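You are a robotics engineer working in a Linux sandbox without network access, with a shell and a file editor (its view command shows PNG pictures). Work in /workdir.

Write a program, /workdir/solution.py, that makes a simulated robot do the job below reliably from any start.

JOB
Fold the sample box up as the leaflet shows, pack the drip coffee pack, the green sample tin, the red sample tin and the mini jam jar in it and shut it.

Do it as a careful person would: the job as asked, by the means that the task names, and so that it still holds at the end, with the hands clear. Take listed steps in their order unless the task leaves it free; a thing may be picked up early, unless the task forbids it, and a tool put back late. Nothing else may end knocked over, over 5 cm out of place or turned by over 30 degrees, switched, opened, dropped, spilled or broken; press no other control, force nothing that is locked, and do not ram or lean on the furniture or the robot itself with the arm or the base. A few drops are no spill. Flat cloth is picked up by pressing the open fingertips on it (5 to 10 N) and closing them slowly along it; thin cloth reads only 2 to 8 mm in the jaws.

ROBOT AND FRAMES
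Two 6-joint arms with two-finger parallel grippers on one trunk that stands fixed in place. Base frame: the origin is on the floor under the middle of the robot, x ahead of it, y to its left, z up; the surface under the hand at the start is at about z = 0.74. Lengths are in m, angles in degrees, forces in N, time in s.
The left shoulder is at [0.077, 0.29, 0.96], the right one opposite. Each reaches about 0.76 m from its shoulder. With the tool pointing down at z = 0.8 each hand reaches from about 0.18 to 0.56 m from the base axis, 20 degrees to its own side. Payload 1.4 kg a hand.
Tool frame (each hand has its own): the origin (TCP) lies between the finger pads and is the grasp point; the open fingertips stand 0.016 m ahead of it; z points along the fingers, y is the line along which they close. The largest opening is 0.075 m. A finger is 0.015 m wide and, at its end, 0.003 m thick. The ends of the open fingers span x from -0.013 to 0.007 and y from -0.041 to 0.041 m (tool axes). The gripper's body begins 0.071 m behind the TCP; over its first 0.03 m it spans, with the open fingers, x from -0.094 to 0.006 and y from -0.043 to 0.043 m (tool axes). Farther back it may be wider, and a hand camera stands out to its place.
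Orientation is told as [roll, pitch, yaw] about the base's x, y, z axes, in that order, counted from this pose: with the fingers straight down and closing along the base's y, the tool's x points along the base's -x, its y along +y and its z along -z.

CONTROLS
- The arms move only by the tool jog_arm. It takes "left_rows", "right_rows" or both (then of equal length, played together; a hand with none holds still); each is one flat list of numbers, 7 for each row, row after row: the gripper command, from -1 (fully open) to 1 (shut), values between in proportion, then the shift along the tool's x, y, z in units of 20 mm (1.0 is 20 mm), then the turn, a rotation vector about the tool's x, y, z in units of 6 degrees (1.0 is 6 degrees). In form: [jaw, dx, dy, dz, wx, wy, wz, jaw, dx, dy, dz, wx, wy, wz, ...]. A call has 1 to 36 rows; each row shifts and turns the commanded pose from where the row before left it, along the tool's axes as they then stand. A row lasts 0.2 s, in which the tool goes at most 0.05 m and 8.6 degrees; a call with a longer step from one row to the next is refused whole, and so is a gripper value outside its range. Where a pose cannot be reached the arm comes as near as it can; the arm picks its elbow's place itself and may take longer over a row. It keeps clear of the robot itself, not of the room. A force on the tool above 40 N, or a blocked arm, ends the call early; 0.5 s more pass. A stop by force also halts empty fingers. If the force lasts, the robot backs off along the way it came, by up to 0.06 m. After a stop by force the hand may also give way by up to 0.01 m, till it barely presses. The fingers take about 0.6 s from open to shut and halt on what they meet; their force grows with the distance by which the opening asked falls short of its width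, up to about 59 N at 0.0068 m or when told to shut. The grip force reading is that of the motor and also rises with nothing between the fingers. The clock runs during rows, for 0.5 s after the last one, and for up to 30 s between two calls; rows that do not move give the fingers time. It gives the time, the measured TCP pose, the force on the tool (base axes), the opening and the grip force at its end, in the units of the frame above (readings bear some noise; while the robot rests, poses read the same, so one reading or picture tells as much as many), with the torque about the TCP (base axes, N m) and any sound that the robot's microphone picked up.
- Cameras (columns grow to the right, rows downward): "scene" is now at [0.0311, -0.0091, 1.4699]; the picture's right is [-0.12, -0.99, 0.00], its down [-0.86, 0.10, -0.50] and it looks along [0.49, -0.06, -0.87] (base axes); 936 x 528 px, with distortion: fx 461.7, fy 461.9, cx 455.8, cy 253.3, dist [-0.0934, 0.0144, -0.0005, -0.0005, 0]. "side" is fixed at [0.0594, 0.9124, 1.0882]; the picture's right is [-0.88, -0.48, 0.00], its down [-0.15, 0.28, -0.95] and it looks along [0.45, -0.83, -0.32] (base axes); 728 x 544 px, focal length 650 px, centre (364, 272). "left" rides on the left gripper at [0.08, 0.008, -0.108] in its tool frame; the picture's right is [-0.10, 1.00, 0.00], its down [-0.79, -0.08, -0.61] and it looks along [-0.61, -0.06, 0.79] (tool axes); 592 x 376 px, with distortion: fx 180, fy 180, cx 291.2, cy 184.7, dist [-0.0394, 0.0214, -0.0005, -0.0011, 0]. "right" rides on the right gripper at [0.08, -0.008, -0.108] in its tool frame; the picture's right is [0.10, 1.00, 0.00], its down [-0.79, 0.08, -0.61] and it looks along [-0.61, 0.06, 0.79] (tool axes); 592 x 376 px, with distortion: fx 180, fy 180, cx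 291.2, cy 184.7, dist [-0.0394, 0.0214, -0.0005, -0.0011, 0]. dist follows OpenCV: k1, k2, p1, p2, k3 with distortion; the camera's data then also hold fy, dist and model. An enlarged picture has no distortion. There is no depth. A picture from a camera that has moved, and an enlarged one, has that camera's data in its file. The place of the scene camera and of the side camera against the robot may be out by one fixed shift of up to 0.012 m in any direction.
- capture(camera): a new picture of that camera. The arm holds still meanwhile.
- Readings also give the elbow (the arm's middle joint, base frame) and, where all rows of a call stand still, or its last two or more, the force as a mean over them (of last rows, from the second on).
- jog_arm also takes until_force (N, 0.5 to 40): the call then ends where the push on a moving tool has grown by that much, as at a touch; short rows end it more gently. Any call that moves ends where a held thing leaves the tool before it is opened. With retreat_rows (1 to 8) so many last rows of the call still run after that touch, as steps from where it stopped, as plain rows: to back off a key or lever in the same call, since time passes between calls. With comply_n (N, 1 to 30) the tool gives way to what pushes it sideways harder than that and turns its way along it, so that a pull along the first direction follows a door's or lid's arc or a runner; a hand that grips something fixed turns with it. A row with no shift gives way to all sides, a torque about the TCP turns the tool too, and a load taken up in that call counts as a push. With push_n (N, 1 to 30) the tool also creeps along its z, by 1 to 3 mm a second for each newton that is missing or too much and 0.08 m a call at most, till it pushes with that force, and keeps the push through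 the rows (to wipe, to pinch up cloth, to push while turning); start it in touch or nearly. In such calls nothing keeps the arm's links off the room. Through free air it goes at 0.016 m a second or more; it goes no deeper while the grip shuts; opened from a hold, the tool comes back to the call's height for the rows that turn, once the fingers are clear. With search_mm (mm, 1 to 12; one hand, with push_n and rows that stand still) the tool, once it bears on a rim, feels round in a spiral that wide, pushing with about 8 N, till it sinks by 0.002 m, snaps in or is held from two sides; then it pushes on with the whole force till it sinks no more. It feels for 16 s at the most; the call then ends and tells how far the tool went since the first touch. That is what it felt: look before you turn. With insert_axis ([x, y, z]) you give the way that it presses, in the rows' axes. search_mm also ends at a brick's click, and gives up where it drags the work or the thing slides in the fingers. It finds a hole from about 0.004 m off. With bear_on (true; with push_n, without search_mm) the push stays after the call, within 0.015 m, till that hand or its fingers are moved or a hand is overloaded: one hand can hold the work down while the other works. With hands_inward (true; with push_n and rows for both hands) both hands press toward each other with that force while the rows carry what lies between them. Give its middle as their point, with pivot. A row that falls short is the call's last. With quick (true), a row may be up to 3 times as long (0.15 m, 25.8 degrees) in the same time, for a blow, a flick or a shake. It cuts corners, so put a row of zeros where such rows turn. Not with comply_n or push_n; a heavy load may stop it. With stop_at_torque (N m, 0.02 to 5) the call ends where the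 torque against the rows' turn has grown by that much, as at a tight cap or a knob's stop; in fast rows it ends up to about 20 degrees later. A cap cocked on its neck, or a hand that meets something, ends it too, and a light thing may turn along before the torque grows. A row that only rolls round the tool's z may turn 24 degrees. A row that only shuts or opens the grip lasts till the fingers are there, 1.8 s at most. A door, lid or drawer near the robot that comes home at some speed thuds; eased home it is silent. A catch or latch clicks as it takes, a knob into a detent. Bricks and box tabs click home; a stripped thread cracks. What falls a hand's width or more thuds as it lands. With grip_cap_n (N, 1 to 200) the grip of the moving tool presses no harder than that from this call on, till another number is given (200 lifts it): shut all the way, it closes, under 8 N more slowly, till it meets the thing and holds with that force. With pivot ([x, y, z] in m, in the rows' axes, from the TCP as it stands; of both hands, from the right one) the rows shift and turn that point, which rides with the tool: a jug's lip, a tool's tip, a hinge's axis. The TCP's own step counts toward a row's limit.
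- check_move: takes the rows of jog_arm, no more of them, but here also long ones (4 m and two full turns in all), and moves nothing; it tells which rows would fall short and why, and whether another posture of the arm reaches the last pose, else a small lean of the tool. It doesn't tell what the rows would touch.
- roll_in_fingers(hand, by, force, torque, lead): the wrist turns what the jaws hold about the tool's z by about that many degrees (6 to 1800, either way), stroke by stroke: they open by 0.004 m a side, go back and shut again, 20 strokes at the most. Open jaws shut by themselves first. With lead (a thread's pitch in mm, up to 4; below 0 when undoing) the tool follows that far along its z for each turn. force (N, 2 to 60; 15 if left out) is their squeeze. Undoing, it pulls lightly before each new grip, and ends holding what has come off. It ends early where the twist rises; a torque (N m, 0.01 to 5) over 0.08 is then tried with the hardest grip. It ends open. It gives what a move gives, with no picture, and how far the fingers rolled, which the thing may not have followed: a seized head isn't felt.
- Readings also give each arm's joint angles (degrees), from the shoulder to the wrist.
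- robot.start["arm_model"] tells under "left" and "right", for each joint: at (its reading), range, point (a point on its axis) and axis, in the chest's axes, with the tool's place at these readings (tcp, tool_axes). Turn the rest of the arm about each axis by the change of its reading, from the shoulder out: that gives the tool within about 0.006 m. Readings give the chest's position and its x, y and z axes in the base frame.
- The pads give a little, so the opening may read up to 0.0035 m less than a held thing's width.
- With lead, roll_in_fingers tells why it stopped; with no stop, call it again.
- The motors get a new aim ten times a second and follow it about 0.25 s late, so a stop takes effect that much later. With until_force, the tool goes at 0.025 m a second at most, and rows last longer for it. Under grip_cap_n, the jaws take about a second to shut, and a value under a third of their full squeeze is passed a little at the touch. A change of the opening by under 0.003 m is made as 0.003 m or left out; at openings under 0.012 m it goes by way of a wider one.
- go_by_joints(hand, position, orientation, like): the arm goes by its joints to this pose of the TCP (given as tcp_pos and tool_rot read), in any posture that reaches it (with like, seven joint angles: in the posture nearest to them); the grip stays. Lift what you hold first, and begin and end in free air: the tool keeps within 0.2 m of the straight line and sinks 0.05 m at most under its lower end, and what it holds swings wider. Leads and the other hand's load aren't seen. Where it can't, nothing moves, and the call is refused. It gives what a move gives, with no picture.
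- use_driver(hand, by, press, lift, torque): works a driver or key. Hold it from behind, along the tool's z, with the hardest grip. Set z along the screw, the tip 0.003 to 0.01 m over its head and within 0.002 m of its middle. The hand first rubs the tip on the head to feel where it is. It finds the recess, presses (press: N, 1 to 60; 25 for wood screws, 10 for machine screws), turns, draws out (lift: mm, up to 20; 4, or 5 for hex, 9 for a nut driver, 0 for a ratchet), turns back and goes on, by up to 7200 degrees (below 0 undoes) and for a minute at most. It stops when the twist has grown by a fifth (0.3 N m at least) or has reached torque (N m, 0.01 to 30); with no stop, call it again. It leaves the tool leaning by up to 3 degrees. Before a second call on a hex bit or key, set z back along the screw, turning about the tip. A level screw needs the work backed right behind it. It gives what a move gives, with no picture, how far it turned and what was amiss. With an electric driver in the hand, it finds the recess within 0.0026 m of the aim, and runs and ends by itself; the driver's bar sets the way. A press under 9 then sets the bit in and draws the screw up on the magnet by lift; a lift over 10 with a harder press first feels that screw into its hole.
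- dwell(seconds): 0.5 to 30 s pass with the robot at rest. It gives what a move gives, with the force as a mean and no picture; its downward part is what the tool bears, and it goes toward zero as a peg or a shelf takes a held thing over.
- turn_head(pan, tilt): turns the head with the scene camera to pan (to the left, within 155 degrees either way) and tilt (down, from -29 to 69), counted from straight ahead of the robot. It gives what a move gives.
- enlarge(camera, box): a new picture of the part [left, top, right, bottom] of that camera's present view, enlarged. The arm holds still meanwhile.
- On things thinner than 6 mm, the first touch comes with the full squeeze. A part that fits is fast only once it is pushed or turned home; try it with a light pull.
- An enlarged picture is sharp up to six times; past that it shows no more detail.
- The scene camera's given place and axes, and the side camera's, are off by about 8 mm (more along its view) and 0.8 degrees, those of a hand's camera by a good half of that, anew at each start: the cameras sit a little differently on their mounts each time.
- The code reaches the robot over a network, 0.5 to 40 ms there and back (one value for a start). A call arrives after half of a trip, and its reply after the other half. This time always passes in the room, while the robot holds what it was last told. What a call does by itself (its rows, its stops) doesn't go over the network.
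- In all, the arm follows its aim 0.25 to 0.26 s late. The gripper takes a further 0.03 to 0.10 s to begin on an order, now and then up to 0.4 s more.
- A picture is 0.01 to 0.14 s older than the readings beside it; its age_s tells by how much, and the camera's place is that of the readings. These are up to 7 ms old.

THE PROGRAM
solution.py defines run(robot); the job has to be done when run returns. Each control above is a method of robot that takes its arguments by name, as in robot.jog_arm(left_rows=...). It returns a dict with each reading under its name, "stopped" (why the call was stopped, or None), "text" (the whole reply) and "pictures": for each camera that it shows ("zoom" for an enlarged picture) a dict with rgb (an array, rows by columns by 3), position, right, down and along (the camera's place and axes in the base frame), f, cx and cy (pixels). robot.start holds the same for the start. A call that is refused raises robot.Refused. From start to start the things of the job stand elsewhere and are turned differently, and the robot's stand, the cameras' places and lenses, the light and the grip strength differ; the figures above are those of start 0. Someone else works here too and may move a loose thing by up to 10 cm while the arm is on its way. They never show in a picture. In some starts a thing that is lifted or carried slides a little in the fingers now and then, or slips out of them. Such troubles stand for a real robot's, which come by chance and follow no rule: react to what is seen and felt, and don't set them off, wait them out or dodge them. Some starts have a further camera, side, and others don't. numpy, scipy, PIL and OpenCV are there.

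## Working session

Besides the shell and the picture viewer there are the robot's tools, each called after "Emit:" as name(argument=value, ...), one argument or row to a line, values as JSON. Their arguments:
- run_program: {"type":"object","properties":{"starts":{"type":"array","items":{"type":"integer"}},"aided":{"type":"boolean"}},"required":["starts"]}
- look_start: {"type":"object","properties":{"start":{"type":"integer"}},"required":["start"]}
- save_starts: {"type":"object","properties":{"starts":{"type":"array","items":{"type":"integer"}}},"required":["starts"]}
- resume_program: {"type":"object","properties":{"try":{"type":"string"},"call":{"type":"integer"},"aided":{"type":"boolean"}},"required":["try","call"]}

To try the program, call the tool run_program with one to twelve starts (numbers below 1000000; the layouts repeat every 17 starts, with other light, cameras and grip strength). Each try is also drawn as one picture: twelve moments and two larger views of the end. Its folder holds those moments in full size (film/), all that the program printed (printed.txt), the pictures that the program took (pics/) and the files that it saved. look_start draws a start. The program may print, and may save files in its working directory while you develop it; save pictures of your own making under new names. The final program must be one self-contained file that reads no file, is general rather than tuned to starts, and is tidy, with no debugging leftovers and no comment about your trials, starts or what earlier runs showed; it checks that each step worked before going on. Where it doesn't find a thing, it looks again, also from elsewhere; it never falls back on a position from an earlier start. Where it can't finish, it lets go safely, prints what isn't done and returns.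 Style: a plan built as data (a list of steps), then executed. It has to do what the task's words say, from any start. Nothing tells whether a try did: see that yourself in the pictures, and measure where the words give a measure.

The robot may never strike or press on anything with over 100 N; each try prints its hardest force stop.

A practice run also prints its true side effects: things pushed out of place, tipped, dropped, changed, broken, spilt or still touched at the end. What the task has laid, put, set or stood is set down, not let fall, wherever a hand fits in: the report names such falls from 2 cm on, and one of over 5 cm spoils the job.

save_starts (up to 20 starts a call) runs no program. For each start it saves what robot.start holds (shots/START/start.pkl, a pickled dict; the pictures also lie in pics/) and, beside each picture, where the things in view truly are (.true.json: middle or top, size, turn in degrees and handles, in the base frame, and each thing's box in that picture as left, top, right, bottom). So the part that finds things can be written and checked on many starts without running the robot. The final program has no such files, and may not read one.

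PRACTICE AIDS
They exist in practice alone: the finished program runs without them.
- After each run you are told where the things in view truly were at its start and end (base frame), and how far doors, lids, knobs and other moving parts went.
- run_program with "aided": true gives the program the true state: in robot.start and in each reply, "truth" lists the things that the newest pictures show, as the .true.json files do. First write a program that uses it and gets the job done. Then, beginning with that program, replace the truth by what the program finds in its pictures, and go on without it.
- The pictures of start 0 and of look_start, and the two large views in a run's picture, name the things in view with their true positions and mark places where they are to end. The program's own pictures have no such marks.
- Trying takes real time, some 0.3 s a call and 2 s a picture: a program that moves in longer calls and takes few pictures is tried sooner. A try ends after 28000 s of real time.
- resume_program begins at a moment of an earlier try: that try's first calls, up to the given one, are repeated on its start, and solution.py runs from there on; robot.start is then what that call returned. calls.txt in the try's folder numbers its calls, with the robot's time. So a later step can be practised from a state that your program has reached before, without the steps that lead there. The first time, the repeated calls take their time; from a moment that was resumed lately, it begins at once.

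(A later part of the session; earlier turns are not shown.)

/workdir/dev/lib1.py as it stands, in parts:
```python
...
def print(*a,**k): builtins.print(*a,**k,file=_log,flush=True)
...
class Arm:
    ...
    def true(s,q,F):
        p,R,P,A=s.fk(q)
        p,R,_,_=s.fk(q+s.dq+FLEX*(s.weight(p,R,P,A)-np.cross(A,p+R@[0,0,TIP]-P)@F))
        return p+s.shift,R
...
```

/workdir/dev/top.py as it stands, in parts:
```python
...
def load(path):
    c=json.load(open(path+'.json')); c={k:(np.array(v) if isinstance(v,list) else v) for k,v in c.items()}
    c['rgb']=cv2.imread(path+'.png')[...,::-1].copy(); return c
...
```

```bash
cd /workdir; ls; ls dev runs; cat dev/lib1.py
```

```text
dev
log.txt
m.png
m0.png
m1.png
m2.png
pics
runs
shots
solution.py
start0
dev:
fitarm.py
fitk.py
geom0.py
last.sh
lib0.py
lib1.py
mock.py
mont.py
ops1.py
pnp.py
rect.py
top.py

runs:
002_start0
003_start1
004_start12
005_start12
006_start4
007_start4
008_start4
009_start4
010_start4
011_start4
012_start16
013_start16
014_start16
015_start16
016_start16
017_start16
018_start16
019_start16
020_start16
021_start12
022_start12
023_start12
import numpy as np, pickle, glob, builtins
from scipy.spatial.transform import Rotation as Rot
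np.set_printoptions(precision=1,suppress=True,linewidth=200)
_log=open('log.txt','w')
def print(*a,**k): builtins.print(*a,**k,file=_log,flush=True)
X,Y,Z=np.eye(3); HANDS=('left','right'); TIP=0.016; OPEN=0.075
def rotm(ax,deg): return Rot.from_rotvec(np.radians(deg)*np.array(ax,float)/np.linalg.norm(ax)).as_matrix()
def rpy(r,p,y): return Rot.from_euler('xyz',[r,p,y],degrees=True).as_matrix()@np.diag([-1.,1,-1])
def torpy(R): return Rot.from_matrix(R@np.diag([-1.,1,-1])).as_euler('xyz',degrees=True)
def cs(d): return np.cos(np.radians(d)),np.sin(np.radians(d))
def tr(r): return {t['name'].replace('sample box ',''):t for t in r.get('truth',[])}
SH={'left side':'L','right side':'R','left front ear':'LFe','right front ear':'RFe','left back ear':'LBe','right back ear':'RBe','front wall':'F','wall top':'T','inner wall':'I','back wall':'B','lid':'Lid','lid flap':'Fl','left lid wing':'LW','right lid wing':'RW'}
KQ=np.array([80,80,80,10,10,10.]); FLEX=np.array([.03,.03,.03,.55,.55,.55])
class Arm:
    def __init__(s,start,h):
        m=start['arm_model'][h]; k=[0,1,3,4,5,6]
        s.at=np.array(m['at'])[k]; s.lim=np.array(m['range'])[k]
        s.pt=np.array(m['point'])[k]+start['chest position']; s.ax=np.array(m['axis'])[k]; s.ax/=np.linalg.norm(s.ax,axis=1)[:,None]
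        s.p0=np.array(m['tcp'])+start['chest position']; s.R0=Rot.from_matrix(np.array(m['tool_axes']).T).as_matrix()
        s.dq=np.zeros(6); s.shift=np.zeros(3)
    def fk(s,q):
        R=np.eye(3); t=np.zeros(3); P=[];A=[]
        Q=Rot.from_rotvec(np.radians(q-s.at)[:,None]*s.ax).as_matrix()
        for i in range(6):
            P.append(R@s.pt[i]+t); A.append(R@s.ax[i])
            t=t+R@(s.pt[i]-Q[i]@s.pt[i]); R=R@Q[i]
        return R@s.p0+t,R@s.R0,np.array(P),np.array(A)
    def ik(s,p,R,q=None,it=60):
        q=np.array(s.at if q is None else q,float)
        for _ in range(it):
            p1,R1,P,A=s.fk(q)
            e=np.r_[p-p1,0.2*Rot.from_matrix(R@R1.T).as_rotvec()]
            if np.linalg.norm(e)<5e-5: break
            J=np.r_[np.cross(A,p1-P).T,0.2*A.T]
            dq=np.degrees(np.linalg.solve(J.T@J+2e-5*np.eye(6),J.T@e))
            q=np.clip(q+dq*min(1,25/np.abs(dq).max()),s.lim[:,0],s.lim[:,1])
        return q,np.linalg.norm(e)
    def weight(s,p,R,P,A):
        pts=np.array([(P[1]+P[2])/2,(P[2]+P[3])/2,P[4],P[5],p+R@[-0.03,0,-0.09]]); m=np.array([1.47,.98,.47,.4,.75])
        return np.array([-9.81*np.cross(A[j],pts[max(j-1,0):]-P[j])[:,2]@m[max(j-1,0):] for j in range(6)])
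    def command(s,p,R,F,pt,q):
        q,e=s.ik(p-s.shift,R,q); p1,R1,P,A=s.fk(q)
        tau=np.cross(A,pt-s.shift-P)@F
        return q-s.dq-FLEX*(s.weight(p1,R1,P,A)-tau)+np.degrees(tau/KQ),q,e
    def true(s,q,F):
        p,R,P,A=s.fk(q)
        p,R,_,_=s.fk(q+s.dq+FLEX*(s.weight(p,R,P,A)-np.cross(A,p+R@[0,0,TIP]-P)@F))
        return p+s.shift,R
class W:
    """waypoint: finger f (-1, 0, 1 along tool y) has its tip at pos and exerts F"""
    def __init__(s,pos,R,w=OPEN,f=0,F=(0,0,0),n=1,jaw=None,fp=None):
        s.tip=np.array(pos,float); s.R=R; s.p=s.tip-R@[0,f*w/2,TIP]; s.F=np.array(F,float); s.n=n
        s.jaw=1-2*w/OPEN if jaw is None else jaw; s.fp=s.tip if fp is None else fp
class Rig:
    def __init__(s,robot,cal=None):
        s.r=robot; s.last=robot.start; s.rec=[]; s.truth={}
        s.cmd={h:s.read(h) for h in HANDS}; s.F={h:np.zeros(3) for h in HANDS}; s.trim={h:np.zeros(6) for h in HANDS}
        s.jaw={h:1-2*min(s.last[h+'_opening'],OPEN)/OPEN for h in HANDS}; s.start=robot.start; s.way={}
        if s.last['time_s']>0:
            for f in sorted(glob.glob('/workdir/runs/*/rec.pkl'))[::-1]:
                rec=pickle.load(open(f,'rb'))
                m=[c for c,r in rec if abs(r['time_s']-s.last['time_s'])<0.3 and all(np.allclose(r[h+'_tcp_pos'],s.last[h+'_tcp_pos'],atol=3e-4) for h in HANDS)]
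                if m: s.cmd,s.F,s.trim,s.jaw,s.truth,s.start=m[-1]; break
            else: print('no record')
        s.start={k:s.start[k] for k in ('arm_model','chest position')}
        s.arm={h:Arm(s.start,h) for h in HANDS}; s.note(s.last)
        if cal:
            for h,x in pickle.load(open(cal,'rb')).items(): s.arm[h].dq=x[:6]; s.arm[h].shift=x[15:18]/1000
    def note(s,r):
        s.last={**s.last,**r}; s.truth={**s.truth,**tr(r)}
        s.rec.append(((dict(s.cmd),dict(s.F),dict(s.trim),dict(s.jaw),s.truth,s.start),{k:v for k,v in s.last.items() if k not in('pictures','truth','text','arm_model')})); pickle.dump(s.rec,open('rec.pkl','wb')); return r
    def read(s,h): return np.array(s.last[h+'_tcp_pos']),rpy(*s.last[h+'_tool_rot'])
    def q(s,h): return np.array(s.last[h+'_joint angles'])[[0,1,3,4,5,6]]
    def w(s,h): return s.last[h+'_opening']
    def pose(s,h): return s.arm[h].true(s.q(h),s.F[h])
    def tip(s,h,f=0): p,R=s.pose(h); return p+R@[0,f*s.w(h)/2,TIP]
    def go(s,left=None,right=None,step=0.03,turn=7,rest=1,**kw):
        ways={h:w for h,w in (('left',left),('right',right)) if w}; rows={h:[] for h in ways}; q={h:s.q(h) for h in ways}
        for i in range(max(map(len,ways.values()))):
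            seg={}
            for h,ws in ways.items():
                w=ws[min(i,len(ws)-1)]; qc,q[h],e=s.arm[h].command(w.p,w.R,w.F,w.fp,q[h])
                if e>0.002: print('   !! ik',h,i,round(e,4),q[h])
                p1,R1=s.arm[h].fk(qc+s.trim[h])[:2]; p,R=s.cmd[h]; rv=Rot.from_matrix(R.T@R1).as_rotvec()
                seg[h]=(p1-p,rv,R,w.jaw,max(w.n,int(np.ceil(max(np.linalg.norm(p1-p)/step,np.degrees(np.linalg.norm(rv))/turn)))))
                s.cmd[h]=(p1,R1); s.F[h]=w.F; s.jaw[h]=w.jaw; s.way[h]=w
            n=max(v[4] for v in seg.values())
            for h,(d,rv,R,jaw,_) in seg.items():
                for k in range(n):
                    rows[h].append([float(np.clip(jaw,-1,1)),*(R.T@d/n/0.02),*(np.degrees(rv/n)/6)]); R=R@Rot.from_rotvec(rv/n).as_matrix()
        for h in rows: rows[h]+=[[rows[h][-1][0],0,0,0,0,0,0]]*rest
        return s.play(rows,**kw)
    def play(s,rows,**kw):
        for i in range(0,max(map(len,rows.values())),36):
            r=s.last=s.r.jog_arm(**{h+'_rows':[float(x) for r in v[i:i+36] for x in r] for h,v in rows.items()},**kw)
            odd={k:v for k,v in r.items() if ('reach' in k or 'sound' in k or 'heard' in k or k=='stopped') and v}
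            if odd: print('   !!',str(odd)[:230])
            if r['stopped'] or any('reach' in k for k in odd):
                for h in rows: s.cmd[h]=s.read(h); s.F[h]=np.zeros(3)
                s.note(r); return False
        s.note(r); return True
    def grip(s,h,w,n=5,**kw):
        s.jaw[h]=1-2*w/OPEN; return s.play({h:[[s.jaw[h],0,0,0,0,0,0]]*n},**kw)
    def settle(s,h,tol=0.002):
        w=s.way[h]; A=s.arm[h]
        for _ in range(3):
            p,R=s.pose(h)
            if np.linalg.norm(p-w.p)<tol: break
            s.trim[h]=s.trim[h]+0.7*(A.command(w.p,w.R,w.F,w.fp,s.q(h))[0]-s.q(h)); w.n=1; s.go(**{h:[w]})
    def st(s,*names):
        t=s.truth; b=t['sample box']
        return f"box {b['centre'][0]:.3f} {b['centre'][1]:.3f} y{b['yaw']:.0f} t{b['tilt']} "+' '.join(f"{v}={t[k]['now']:.0f}" for k,v in SH.items() if k in t and (v in names or not names and abs(t[k]['now'])>1))
    def box(s):
        t=s.truth['sample box']; return np.r_[t['centre'][:2],0.7415],rotm(Z,t['yaw'])
    def ang(s,k): return s.truth[{v:k for k,v in SH.items()}[k]]['now']
    def cap(s,cam): return s.note(s.r.capture(camera=cam))['pictures'][cam]
    def zoom(s,cam,pt,half):
        if not hasattr(s,'cams'): s.cams={}
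        if cam not in s.cams: s.cams[cam]=s.cap(cam)
        c=s.cams[cam]; d=np.array(pt)-c['position']; z=d@c['along']
        u=c['cx']+c['f']*(d@c['right'])/z; v=c['cy']+c['f']*(d@c['down'])/z
        H,W_=c['rgb'].shape[:2]; hw=c['f']*half/z; hh=hw*H/W_
        u=np.clip(u,hw,W_-hw); v=np.clip(v,hh,H-hh)
        return s.note(s.r.enlarge(camera=cam,box=[int(u-hw),int(v-hh),int(u+hw),int(v+hh)]))
```

```bash
cd /workdir; cat dev/ops1.py; cat /tmp/body.py; cat dev/mock.py; cat dev/last.sh
```

```text
PAN={'R':((0.0865,0),(1,0),0.0505),'L':((-0.0865,0),(-1,0),0.0505),'RW':((0.0815,0.218),(1,0),0.0427),'LW':((-0.0815,0.218),(-1,0),0.0427),'Fl':((0,0.2778),(0,1),0.0417),'I':((0,-0.1325),(0,-1),0.051)}
class Hinge:
    def __init__(s,b,name,along=0.):
        c,Rb=b.box(); o,u,s.L=PAN[name]; s.u=Rb@np.r_[u,0]; s.v=np.cross(s.u,Z); s.o=c+Rb@(np.r_[o,0]+along*np.abs([u[1],u[0],0])); s.name=name
    def at(s,u,z): return s.o+u*s.u+z*Z
    def vec(s,u,z): return u*s.u+z*Z
    def rot(s,f,phi,lean=0): return rotm(s.v,phi)@np.c_[np.cross(f*s.u,-Z),f*s.u,-Z]@rotm(Y,lean)
    def of(s,p): return 1000*np.array([s.u,Z])@(p-s.o)
def pinch(b,h,name,f,along=0,d=0.018,phis=(4,10,16),cap=12,N=25,lean=0):
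    H=Hinge(b,name,along); top=0.0015
    def rep(tag): print(tag,H.of(b.tip(h,-f)),H.of(b.tip(h,f)),np.array(b.last[h+'_wrist_force']),round(b.w(h)*1000,1),b.last[h+'_grasp_force'],b.st(name))
    R=H.rot(f,-2.3,lean); mid=H.at(-d+0.0375,0)
    b.trim[h]*=0
    b.go(**{h:[W(H.at(-d,0.012),R,OPEN,-f)]}); b.settle(h); rep('above')
    b.go(**{h:[W(H.at(-d,top),R,OPEN,-f,-4*Z,fp=mid,n=2)]}); b.trim[h]*=0
    b.go(**{h:[W(H.at(-d,top),R,OPEN,-f,-N*Z,fp=mid)]},step=0.015); rep('press')
    b.grip(h,0,6,grip_cap_n=cap); rep('shut')
    P=b.tip(h,-f); w=b.w(h); ok=True
    for phi in phis:
        b.go(**{h:[W(P,H.rot(f,phi,lean),w,-f,-N*Z,jaw=1)]},step=0.01,turn=3); rep(phi)
        if b.w(h)<w-0.008: ok=False; break
        w=b.w(h)
    b.go(**{h:[W(P,H.rot(f,phi,lean),OPEN,-f,-N*Z,n=5)]})
    b.go(**{h:[W(P,H.rot(f,2,lean),OPEN,-f,-10*Z),W(P,H.rot(f,2,lean),OPEN,-f),W(P+0.01*Z,H.rot(f,2,lean),OPEN,-f)]},step=0.015); rep('off')
    return ok
def hold(b,h,pos,R,N=22,w=0.04):
    c,Rb=b.box(); P=c+Rb@np.r_[pos,0.0015]; b.trim[h]*=0
    b.go(**{h:[W(P+0.08*Z,R,w),W(P+0.01*Z,R,w)]}); b.go(**{h:[W(P,R,w,0,-4*Z,n=2)]}); P=b.tip(h)
    b.go(**{h:[W(P,R,w,0,-N*Z)]},step=0.015); print('hold',(P-c)*1000,b.last[h+'_wrist_force'])
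    return lambda F: W(P,R,w,0,-N*Z-0.6*np.r_[F[:2],0])
def sweep(b,h,name,f,holder,along=0,end=175,M=0.28,lean=0,phi=-8):
    H=Hinge(b,name,along); L=H.L; o='left' if h=='right' else 'right'; th=b.ang(name); R=H.rot(f,phi,lean)
    def rep(tag): print(tag,H.of(b.tip(h,f)),np.array(b.last[h+'_wrist_force']),b.st(name))
    def go(path,tag):
        ws=[W(H.at(u,z),R,OPEN,f,H.vec(fu,fz)) for u,z,fu,fz in path]
        b.go(**{h:ws,o:[holder(w.F) for w in ws]},step=0.02); rep(f'{tag} {H.of(ws[-1].tip)}')
    c,s=cs(th); z0=max(-0.0015,L*s-0.016); hh=L*s-z0; du=hh*np.tan(np.radians(phi))
    b.trim[h]*=0
    b.go(**{h:[W(H.at(L*c+0.012,L*s+0.012),R,OPEN,f),W(H.at(L*c+0.010,z0+0.003),R,OPEN,f)]}); b.settle(h); rep('near')
    go([(L*c+0.005,z0,0,-1),(L*c+du,z0,-2,-1.5),(L*c+du,z0,-8,-1.5)],'edge'); b.trim[h]*=0
    def edge(t):
        c,s=cs(t); T=M/L*min(1,(t-th)/18); P=np.interp(t,[20,70],[9,2]); return L*c+du,L*s-hh,-T*s-P*c,T*c-P*s
    def face(t,r=0.64*L):
        c,s=cs(t); T=M/r; return r*c+0.0015*s,r*s-0.0015*c,-T*s,T*c
    go([edge(t) for t in np.linspace(th,th+20,5)[1:]],'e')
    go([edge(t) for t in np.linspace(th+20,70,5)[1:]],'e')
    go([face(90),face(100)],'f')
    go([face(t) for t in (110,120,130)],'f')
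    go([face(t) for t in np.linspace(130,end,5)[1:]],'f')
    return H,R,face,go
def run(robot):
    b=Rig(robot,'/workdir/runs/021_start12/cal.pkl'); c,Rb=b.box()
    b.go(right=[W([0.3,-0.3,0.92],rpy(0,0,0))])
    H=Hinge(b,'R',0.03); b.go(left=[W(H.at(0.02,0.1),H.rot(1,0))]); b.cap('left')
    for k in range(4):
        pinch(b,'left','R',1,0.03)
        if b.ang('R')>5: break
    holder=hold(b,'right',(-0.02,-0.07),Rb@rotm(X,35)@rpy(0,0,90))
    H,R,face,go=sweep(b,'left','R',1,holder,0.03,lean=-15)
    u,z,fu,fz=face(178); go([(u,z,0,-16)],'flat'); b.zoom('side',H.o,0.13)
    go([face(t)[:2]+(0,0) for t in (170,150,130,110,90,80)],'back')
    b.go(left=[W(b.tip('left',1)+0.07*Z,R,OPEN,1)]); print(b.st()); b.zoom('side',H.o,0.13)
    b.note(robot.dwell(seconds=10)); print(b.st())
"""dry run: python dev/mock.py START  (kinematics only; a floor at the table)"""
import sys,pickle,json,runpy,os,numpy as np
from scipy.spatial.transform import Rotation as Rot
os.chdir('/tmp'); G=runpy.run_path('/workdir/dev/lib1.py'); n=sys.argv[1]
class Robot:
    class Refused(Exception): pass
    def __init__(s):
        s.start=pickle.load(open(f'/workdir/shots/{n}/start.pkl','rb')); T={}
        for c in ('scene','left','right','side'):
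            for t in json.load(open(f'/workdir/shots/{n}/pics/000_{c}.true.json'))['things']: T[t['name'],tuple(t.get('centre',()))]=t
        s.start['truth']=list(T.values()); s.r={k:v for k,v in s.start.items()}; s.A={h:G['Arm'](s.start,h) for h in G['HANDS']}
        s.c={h:(np.array(s.r[h+'_tcp_pos']),G['rpy'](*s.r[h+'_tool_rot'])) for h in G['HANDS']}
    def jog_arm(s,**k):
        s.r=dict(s.r,stopped=None)
        for h in G['HANDS']:
            if h+'_rows' not in k: continue
            rows=np.reshape(k[h+'_rows'],(-1,7)); p,R=s.c[h]; assert len(rows)<=36
            for r in rows:
                assert np.linalg.norm(r[1:4])<=2.5 and np.linalg.norm(r[4:])*6<=8.6 and abs(r[0])<=1,r
                p=p+R@r[1:4]*0.02; R=R@Rot.from_rotvec(np.radians(6*r[4:])).as_matrix()
            s.c[h]=(p,R); q,e=s.A[h].ik(p,R,np.array(s.r[h+'_joint angles'])[[0,1,3,4,5,6]])
            if e>0.002: print('cmd out of reach',h,p,q.round(),e)
            p=np.r_[p[:2],max(p[2],0.757)]; q,e=s.A[h].ik(p,R,q)
            s.r.update({h+'_tcp_pos':list(p),h+'_tool_rot':list(G['torpy'](R)),h+'_joint angles':list(np.insert(q,2,0)),h+'_opening':max(0.06,(1-rows[-1][0])*0.0375)})
        s.r['time_s']+=len(rows)*0.2+0.5; return s.r
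    def capture(s,camera): return {'pictures':{camera:s.start['pictures'][camera]},'truth':s.start['truth']}
    def enlarge(s,camera,box): return {'pictures':{'zoom':s.start['pictures'][camera]}}
    def dwell(s,seconds): return s.r
    def turn_head(s,pan,tilt): return s.r
r=Robot(); runpy.run_path('/workdir/solution.py')['run'](r); print('ok',r.r['time_s'])
os.system("grep '!!' /tmp/log.txt | head -12")
d=$(ls -d /workdir/runs/* | tail -1); echo $d; cat $d/log.txt | cut -c1-${1:-200}
```

View /workdir/start0/pics/000_scene.png

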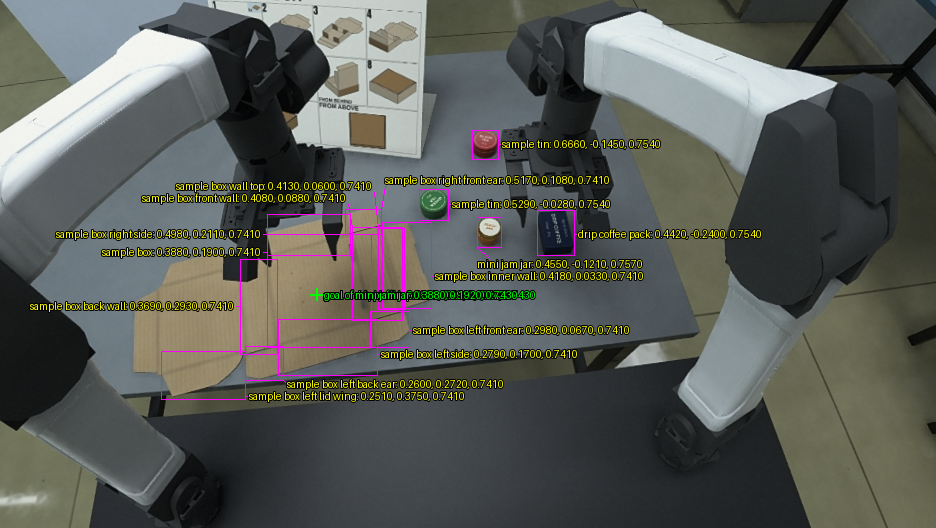

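```bash
cd /workdir; ls runs/023_start12 runs/023_start12/pics runs/003_start1/pics pics; cat runs/023_start12/log.txt | cut -c1-200; python -c "
import json
d=json.load(open('shots/12/pics/000_scene.true.json'))
for t in d['things']: print(t)
"
```

```text
pics:

runs/003_start1/pics:
000_left.json
000_left.png
000_right.json
000_right.png
000_scene.json
000_scene.png
000_side.json
000_side.png
002_zoom.json
002_zoom.png
003_zoom.json
003_zoom.png
006_zoom.json
006_zoom.png
007_zoom.json
007_zoom.png
009_zoom.json
009_zoom.png
010_zoom.json
010_zoom.png
012_zoom.json
012_zoom.png
013_zoom.json
013_zoom.png
015_left.json
015_left.png
016_zoom.json
016_zoom.png
018_left.json
018_left.png
019_zoom.json
019_zoom.png

runs/023_start12:
calls.txt
film
film.png
log.txt
pics
printed.txt
rec.pkl
solution.py

runs/023_start12/pics:
000_left.json
000_left.png
000_right.json
000_right.png
000_scene.json
000_scene.png
000_side.json
000_side.png
003_left.json
003_left.png
046_side.json
046_side.png
047_zoom.json
047_zoom.png
050_zoom.json
050_zoom.png
above [-17.   12.8] [57.9 10. ] [ 0.7 -0.4  0.8] 75.0 0.0 box 0.353 0.104 y1 t0 R=0
press [-20.2   3.3] [54.3 -0.2] [-4.3  0.8 25.1] 74.6 0.0 box 0.353 0.104 y1 t0 R=0
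shut [-15.   3.] [53.5  0.3] [ 0.   0.7 24.6] 68.6 13.1 box 0.355 0.104 y1 t0 R=-0
4 [-14.4   3.5] [53.9  7.6] [ 1.1  0.4 25.1] 68.4 11.6 box 0.355 0.104 y1 t0 R=7
10 [-15.3   3.4] [51.6 14.4] [ 2.5  0.5 24.1] 67.8 8.2 box 0.355 0.104 y1 t0 R=16
16 [-11.3   3.8] [33. 15.] [ 0.5  0.2 22.3] 45.6 0.1 box 0.355 0.103 y1 t0 R=5
off [-16.3  10.9] [58.3 13.3] [-0.7 -0.7 -1.4] 74.6 0.1 box 0.355 0.103 y1 t0 R=5
above [-16.7  11.7] [57.9  9. ] [-1.3 -0.1  0.7] 74.6 0.0 box 0.355 0.103 y1 t0 R=5
press [-19.2   3.1] [54.9 -0.2] [-3.   0.1 24.9] 74.2 0.0 box 0.355 0.103 y1 t0 R=5
shut [-15.1   3. ] [53.2  0.3] [ 0.9 -0.9 24.4] 68.4 8.9 box 0.357 0.103 y1 t0 R=5
4 [-13.5   3.3] [52.7  7.6] [ 1.4 -0.8 25. ] 66.4 14.7 box 0.357 0.103 y1 t0 R=13
10 [-14.8   2.9] [50.3 13.8] [ 3.6 -1.6 24.4] 66.0 10.7 box 0.357 0.103 y1 t0 R=21
16 [-12.    3.2] [46.4 19.9] [ 1.1 -0.4 23.9] 60.8 12.0 box 0.354 0.103 y1 t0 R=24
off [-17.2  12.2] [57.6 14.5] [-0.7 -0.2  0.3] 74.8 0.0 box 0.354 0.103 y1 t0 R=8
hold [-19.4 -72.6   6.7] [0.6, 1.7, 20.7]
near [59.8  3.6] [-2.   0.4  0.3] box 0.354 0.103 y1 t0 R=8
edge [48.7 -1.5] [50.2  3.2] [8.4 0.6 3.1] box 0.353 0.103 y2 t0 R=8
e [43.2 15.2] [-1.9  6. ] [ 5.5  1.9 -0.2] box 0.312 0.086 y18 t0 R=12
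e [16.  38.7] [-6.7 26.5] [ 5.8  1.5 -2.6] box 0.312 0.086 y18 t4 R=26
f [-4.1 32.1] [-51.1  19.5] [ 4.8  1.9 -0.9] box 0.281 0.067 y29 t0 R=26
f [-19.6  25.7] [-61.2  11. ] [5.2 1.8 0.4] box 0.276 0.061 y33 t0 R=16
f [-32.1   4.3] [-62.2   2.1] [ 1.   0.7 12.2] box 0.275 0.060 y33 t0 R=7
flat [-32.2   2.6] [-64.3   1.2] [-1.3  2.8 18. ] box 0.275 0.060 y33 t0 R=7
back [ 7.1 31.6] [ 5.5 32.8] [-5.9  0.5  0.1] box 0.275 0.060 y33 t0 R=9
box 0.275 0.060 y33 t0 R=9 LFe=1 RFe=1
box 0.275 0.060 y33 t0 R=9 LFe=1 RFe=1
{'name': 'sample box', 'centre': [0.353, 0.104, 0.741], 'size': [0.173, 0.158, 0.003], 'yaw': 1.0, 'tilt': 0, 'foot_top_z': [0.74, 0.743], 'box': [296, 271, 397, 382]}
{'name': 'drip coffee pack', 'centre': [0.291, -0.306, 0.754], 'size': [0.076, 0.05, 0.028], 'yaw': -16.0, 'tilt': 0, 'foot_top_z': [0.74, 0.768], 'box': [549, 271, 585, 315]}
{'name': 'sample box inside', 'top': [0.353, 0.105, 0.743], 'size': [0.146, 0.121], 'yaw': 1.0}
{'name': 'sample tin', 'centre': [0.35, -0.15, 0.754], 'size': [0.052, 0.052, 0.029], 'yaw': 6.0, 'tilt': 0, 'foot_top_z': [0.74, 0.769], 'box': [463, 270, 491, 302]}
{'name': 'sample tin', 'centre': [0.428, -0.322, 0.754], 'size': [0.052, 0.052, 0.029], 'yaw': -27.0, 'tilt': 0, 'foot_top_z': [0.74, 0.769], 'box': [533, 217, 561, 245]}
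{'name': 'mini jam jar', 'centre': [0.236, -0.138, 0.757], 'size': [0.043, 0.043, 0.034], 'yaw': -81.0, 'tilt': 0, 'foot_top_z': [0.74, 0.774], 'box': [477, 329, 503, 358]}
{'name': 'sample box left front ear', 'centre': [0.244, -0.004, 0.741], 'handles': [[0.255, -0.026, 0.741]], 'moves': 'turns', 'axis': [-1.0, -0.02, 0.0], 'pivot': [0.243, 0.026, 0.741], 'now': -0.0, 'shut_open': [90.0, 0.0], 'box': [395, 347, 433, 382]}
{'name': 'sample box left side', 'centre': [0.242, 0.101, 0.741], 'moves': 'turns', 'axis': [-0.02, 1.0, 0.0], 'pivot': [0.267, 0.102, 0.741], 'now': 0.0, 'shut_open': [90.0, 0.0], 'box': [308, 353, 402, 409]}
{'name': 'sample box front wall', 'centre': [0.356, -0.001, 0.741], 'moves': 'turns', 'axis': [-1.0, -0.02, 0.0], 'pivot': [0.355, 0.025, 0.741], 'now': -0.0, 'shut_open': [90.0, 0.0], 'box': [376, 268, 425, 355]}
{'name': 'sample box wall top', 'centre': [0.356, -0.029, 0.741], 'moves': 'turns', 'axis': [-1.0, -0.02, 0.0], 'pivot': [0.356, -0.025, 0.741], 'now': -0.0, 'shut_open': [90.0, 0.0], 'box': [402, 264, 427, 345]}
{'name': 'sample box inner wall', 'centre': [0.357, -0.057, 0.741], 'handles': [[0.357, -0.074, 0.741]], 'moves': 'turns', 'axis': [-1.0, -0.02, 0.0], 'pivot': [0.356, -0.032, 0.741], 'now': -0.0, 'shut_open': [90.0, 0.0], 'box': [404, 259, 453, 344]}
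{'name': 'sample box left back ear', 'centre': [0.24, 0.205, 0.741], 'handles': [[0.249, 0.227, 0.741]], 'moves': 'turns', 'axis': [1.0, 0.02, 0.0], 'pivot': [0.24, 0.177, 0.741], 'now': 0.0, 'shut_open': [90.0, 0.0], 'box': [276, 381, 313, 414]}
{'name': 'sample box back wall', 'centre': [0.351, 0.208, 0.741], 'moves': 'turns', 'axis': [1.0, 0.02, 0.0], 'pivot': [0.352, 0.183, 0.741], 'now': -0.0, 'shut_open': [90.0, 0.0], 'box': [268, 292, 308, 389]}
{'name': 'sample box right front ear', 'centre': [0.467, 0.001, 0.741], 'handles': [[0.463, -0.022, 0.741]], 'moves': 'turns', 'axis': [-1.0, -0.02, 0.0], 'pivot': [0.467, 0.03, 0.741], 'now': -0.0, 'shut_open': [90.0, 0.0], 'box': [376, 247, 403, 269]}
{'name': 'sample box right side', 'centre': [0.465, 0.106, 0.741], 'moves': 'turns', 'axis': [0.02, -1.0, 0.0], 'pivot': [0.44, 0.105, 0.741], 'now': 0.0, 'shut_open': [90.0, 0.0]}
{'name': 'sample box right back ear', 'centre': [0.463, 0.21, 0.741], 'handles': [[0.458, 0.231, 0.741]], 'moves': 'turns', 'axis': [1.0, 0.02, 0.0], 'pivot': [0.464, 0.182, 0.741], 'now': 0.0, 'shut_open': [90.0, 0.0], 'box': [266, 271, 293, 299]}
```

```bash
cd /workdir; python dev/mont.py m.png 3 1500 runs/003_start1/pics/002_zoom.png runs/003_start1/pics/003_zoom.png runs/003_start1/pics/006_zoom.png runs/003_start1/pics/007_zoom.png runs/003_start1/pics/009_zoom.png runs/003_start1/pics/010_zoom.png runs/003_start1/pics/012_zoom.png runs/003_start1/pics/013_zoom.png runs/003_start1/pics/016_zoom.png; cat dev/mont.py
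```

```text
import sys
from PIL import Image, ImageDraw
# usage: mont.py out cols width files...
out,cols,w=sys.argv[1],int(sys.argv[2]),int(sys.argv[3]); fs=sys.argv[4:]
ims=[Image.open(f).convert('RGB') for f in fs]
ims=[im.resize((w,int(im.height*w/im.width)),Image.LANCZOS) for im in ims]
h=max(im.height for im in ims)
W=Image.new('RGB',(w*cols,h*((len(ims)+cols-1)//cols)))
for j,(im,f) in enumerate(zip(ims,fs)):
    ImageDraw.Draw(im).text((3,3),f.split('/')[-1][:-4],fill=(255,255,0))
    W.paste(im,((j%cols)*w,(j//cols)*h))
W.save(out)
```

View /workdir/m.png

```text
read_image /workdir/m.png failed: ret.returncode=1, ret.stderr=b'convert: the picture is 4500x3360 pixels; each side may be at most 4096\n'
```

```bash
cd /workdir; python dev/mont.py m.png 3 600 runs/003_start1/pics/002_zoom.png runs/003_start1/pics/003_zoom.png runs/003_start1/pics/006_zoom.png runs/003_start1/pics/007_zoom.png runs/003_start1/pics/009_zoom.png runs/003_start1/pics/010_zoom.png runs/003_start1/pics/012_zoom.png runs/003_start1/pics/013_zoom.png runs/003_start1/pics/016_zoom.png
```

```text
(no output)
```

View /workdir/m.png

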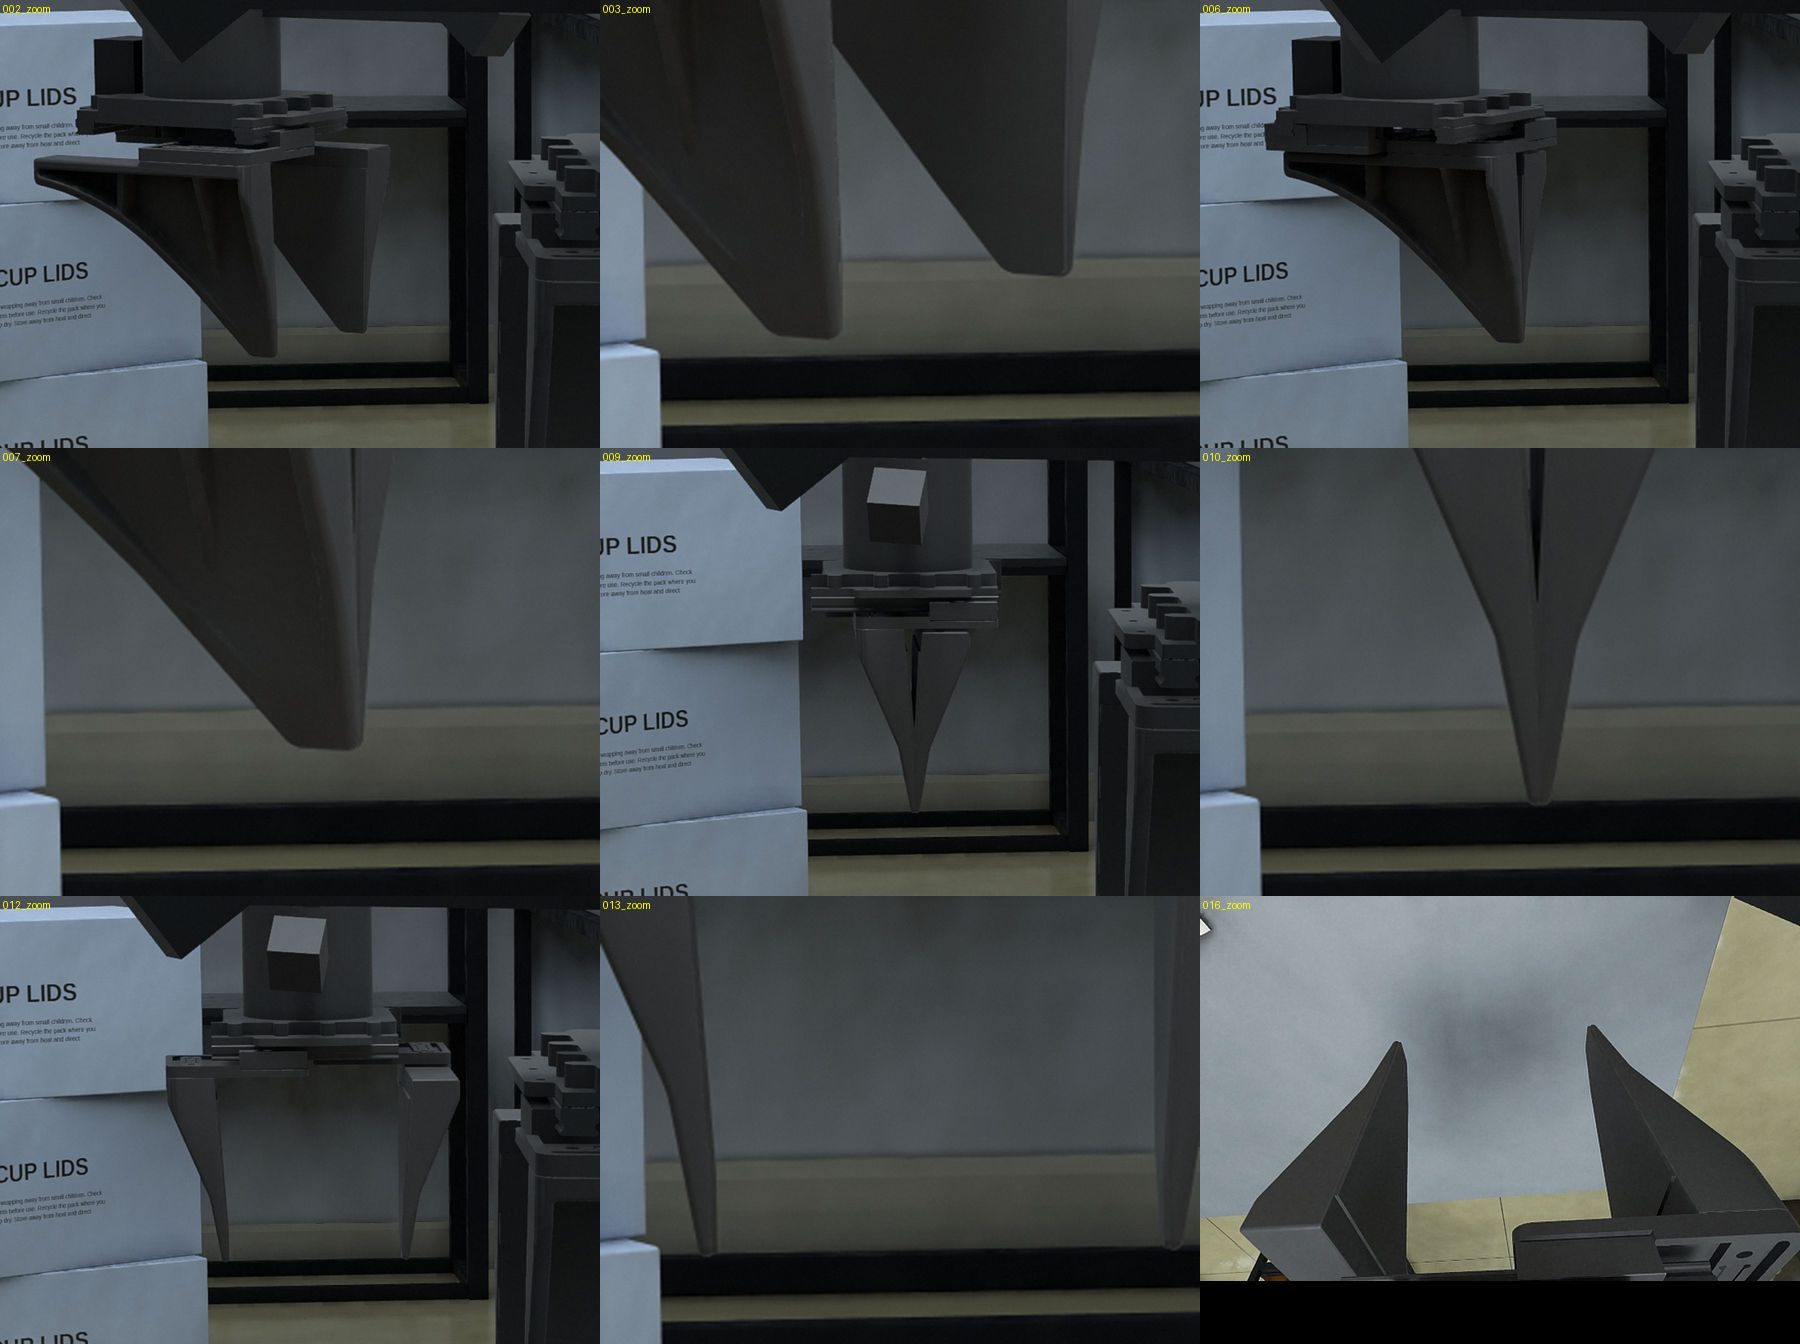

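```bash
cd /workdir; ls runs/002_start0 runs/002_start0/pics runs/004_start12/pics runs/005_start12/pics | head -80
```

```text
runs/002_start0:
calls.txt
film
film.png
pics
printed.txt
solution.py

runs/002_start0/pics:
000_left.json
000_left.png
000_right.json
000_right.png
000_scene.json
000_scene.png
000_side.json
000_side.png
001_zoom.json
001_zoom.png
002_zoom.json
002_zoom.png
003_zoom.json
003_zoom.png
004_zoom.json
004_zoom.png
005_zoom.json
005_zoom.png
008_scene.json
008_scene.png
009_zoom.json
009_zoom.png
010_zoom.json
010_zoom.png

runs/004_start12/pics:
000_left.json
000_left.png
000_right.json
000_right.png
000_scene.json
000_scene.png
000_side.json
000_side.png
002_zoom.json
002_zoom.png
003_zoom.json
003_zoom.png
021_left.json
021_left.png
022_scene.json
022_scene.png
023_zoom.json
023_zoom.png
030_zoom.json
030_zoom.png
034_zoom.json
034_zoom.png
037_zoom.json
037_zoom.png

runs/005_start12/pics:
000_left.json
000_left.png
000_right.json
000_right.png
000_scene.json
000_scene.png
000_side.json
000_side.png
010_scene.json
010_scene.png
011_left.json
011_left.png
012_zoom.json
012_zoom.png
021_zoom.json
021_zoom.png
025_zoom.json
025_zoom.png
027_zoom.json
```

```bash
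cd /workdir; python dev/mont.py m.png 2 900 runs/002_start0/pics/00[1-5]_zoom.png runs/002_start0/pics/009_zoom.png
```

```text
(no output)
```

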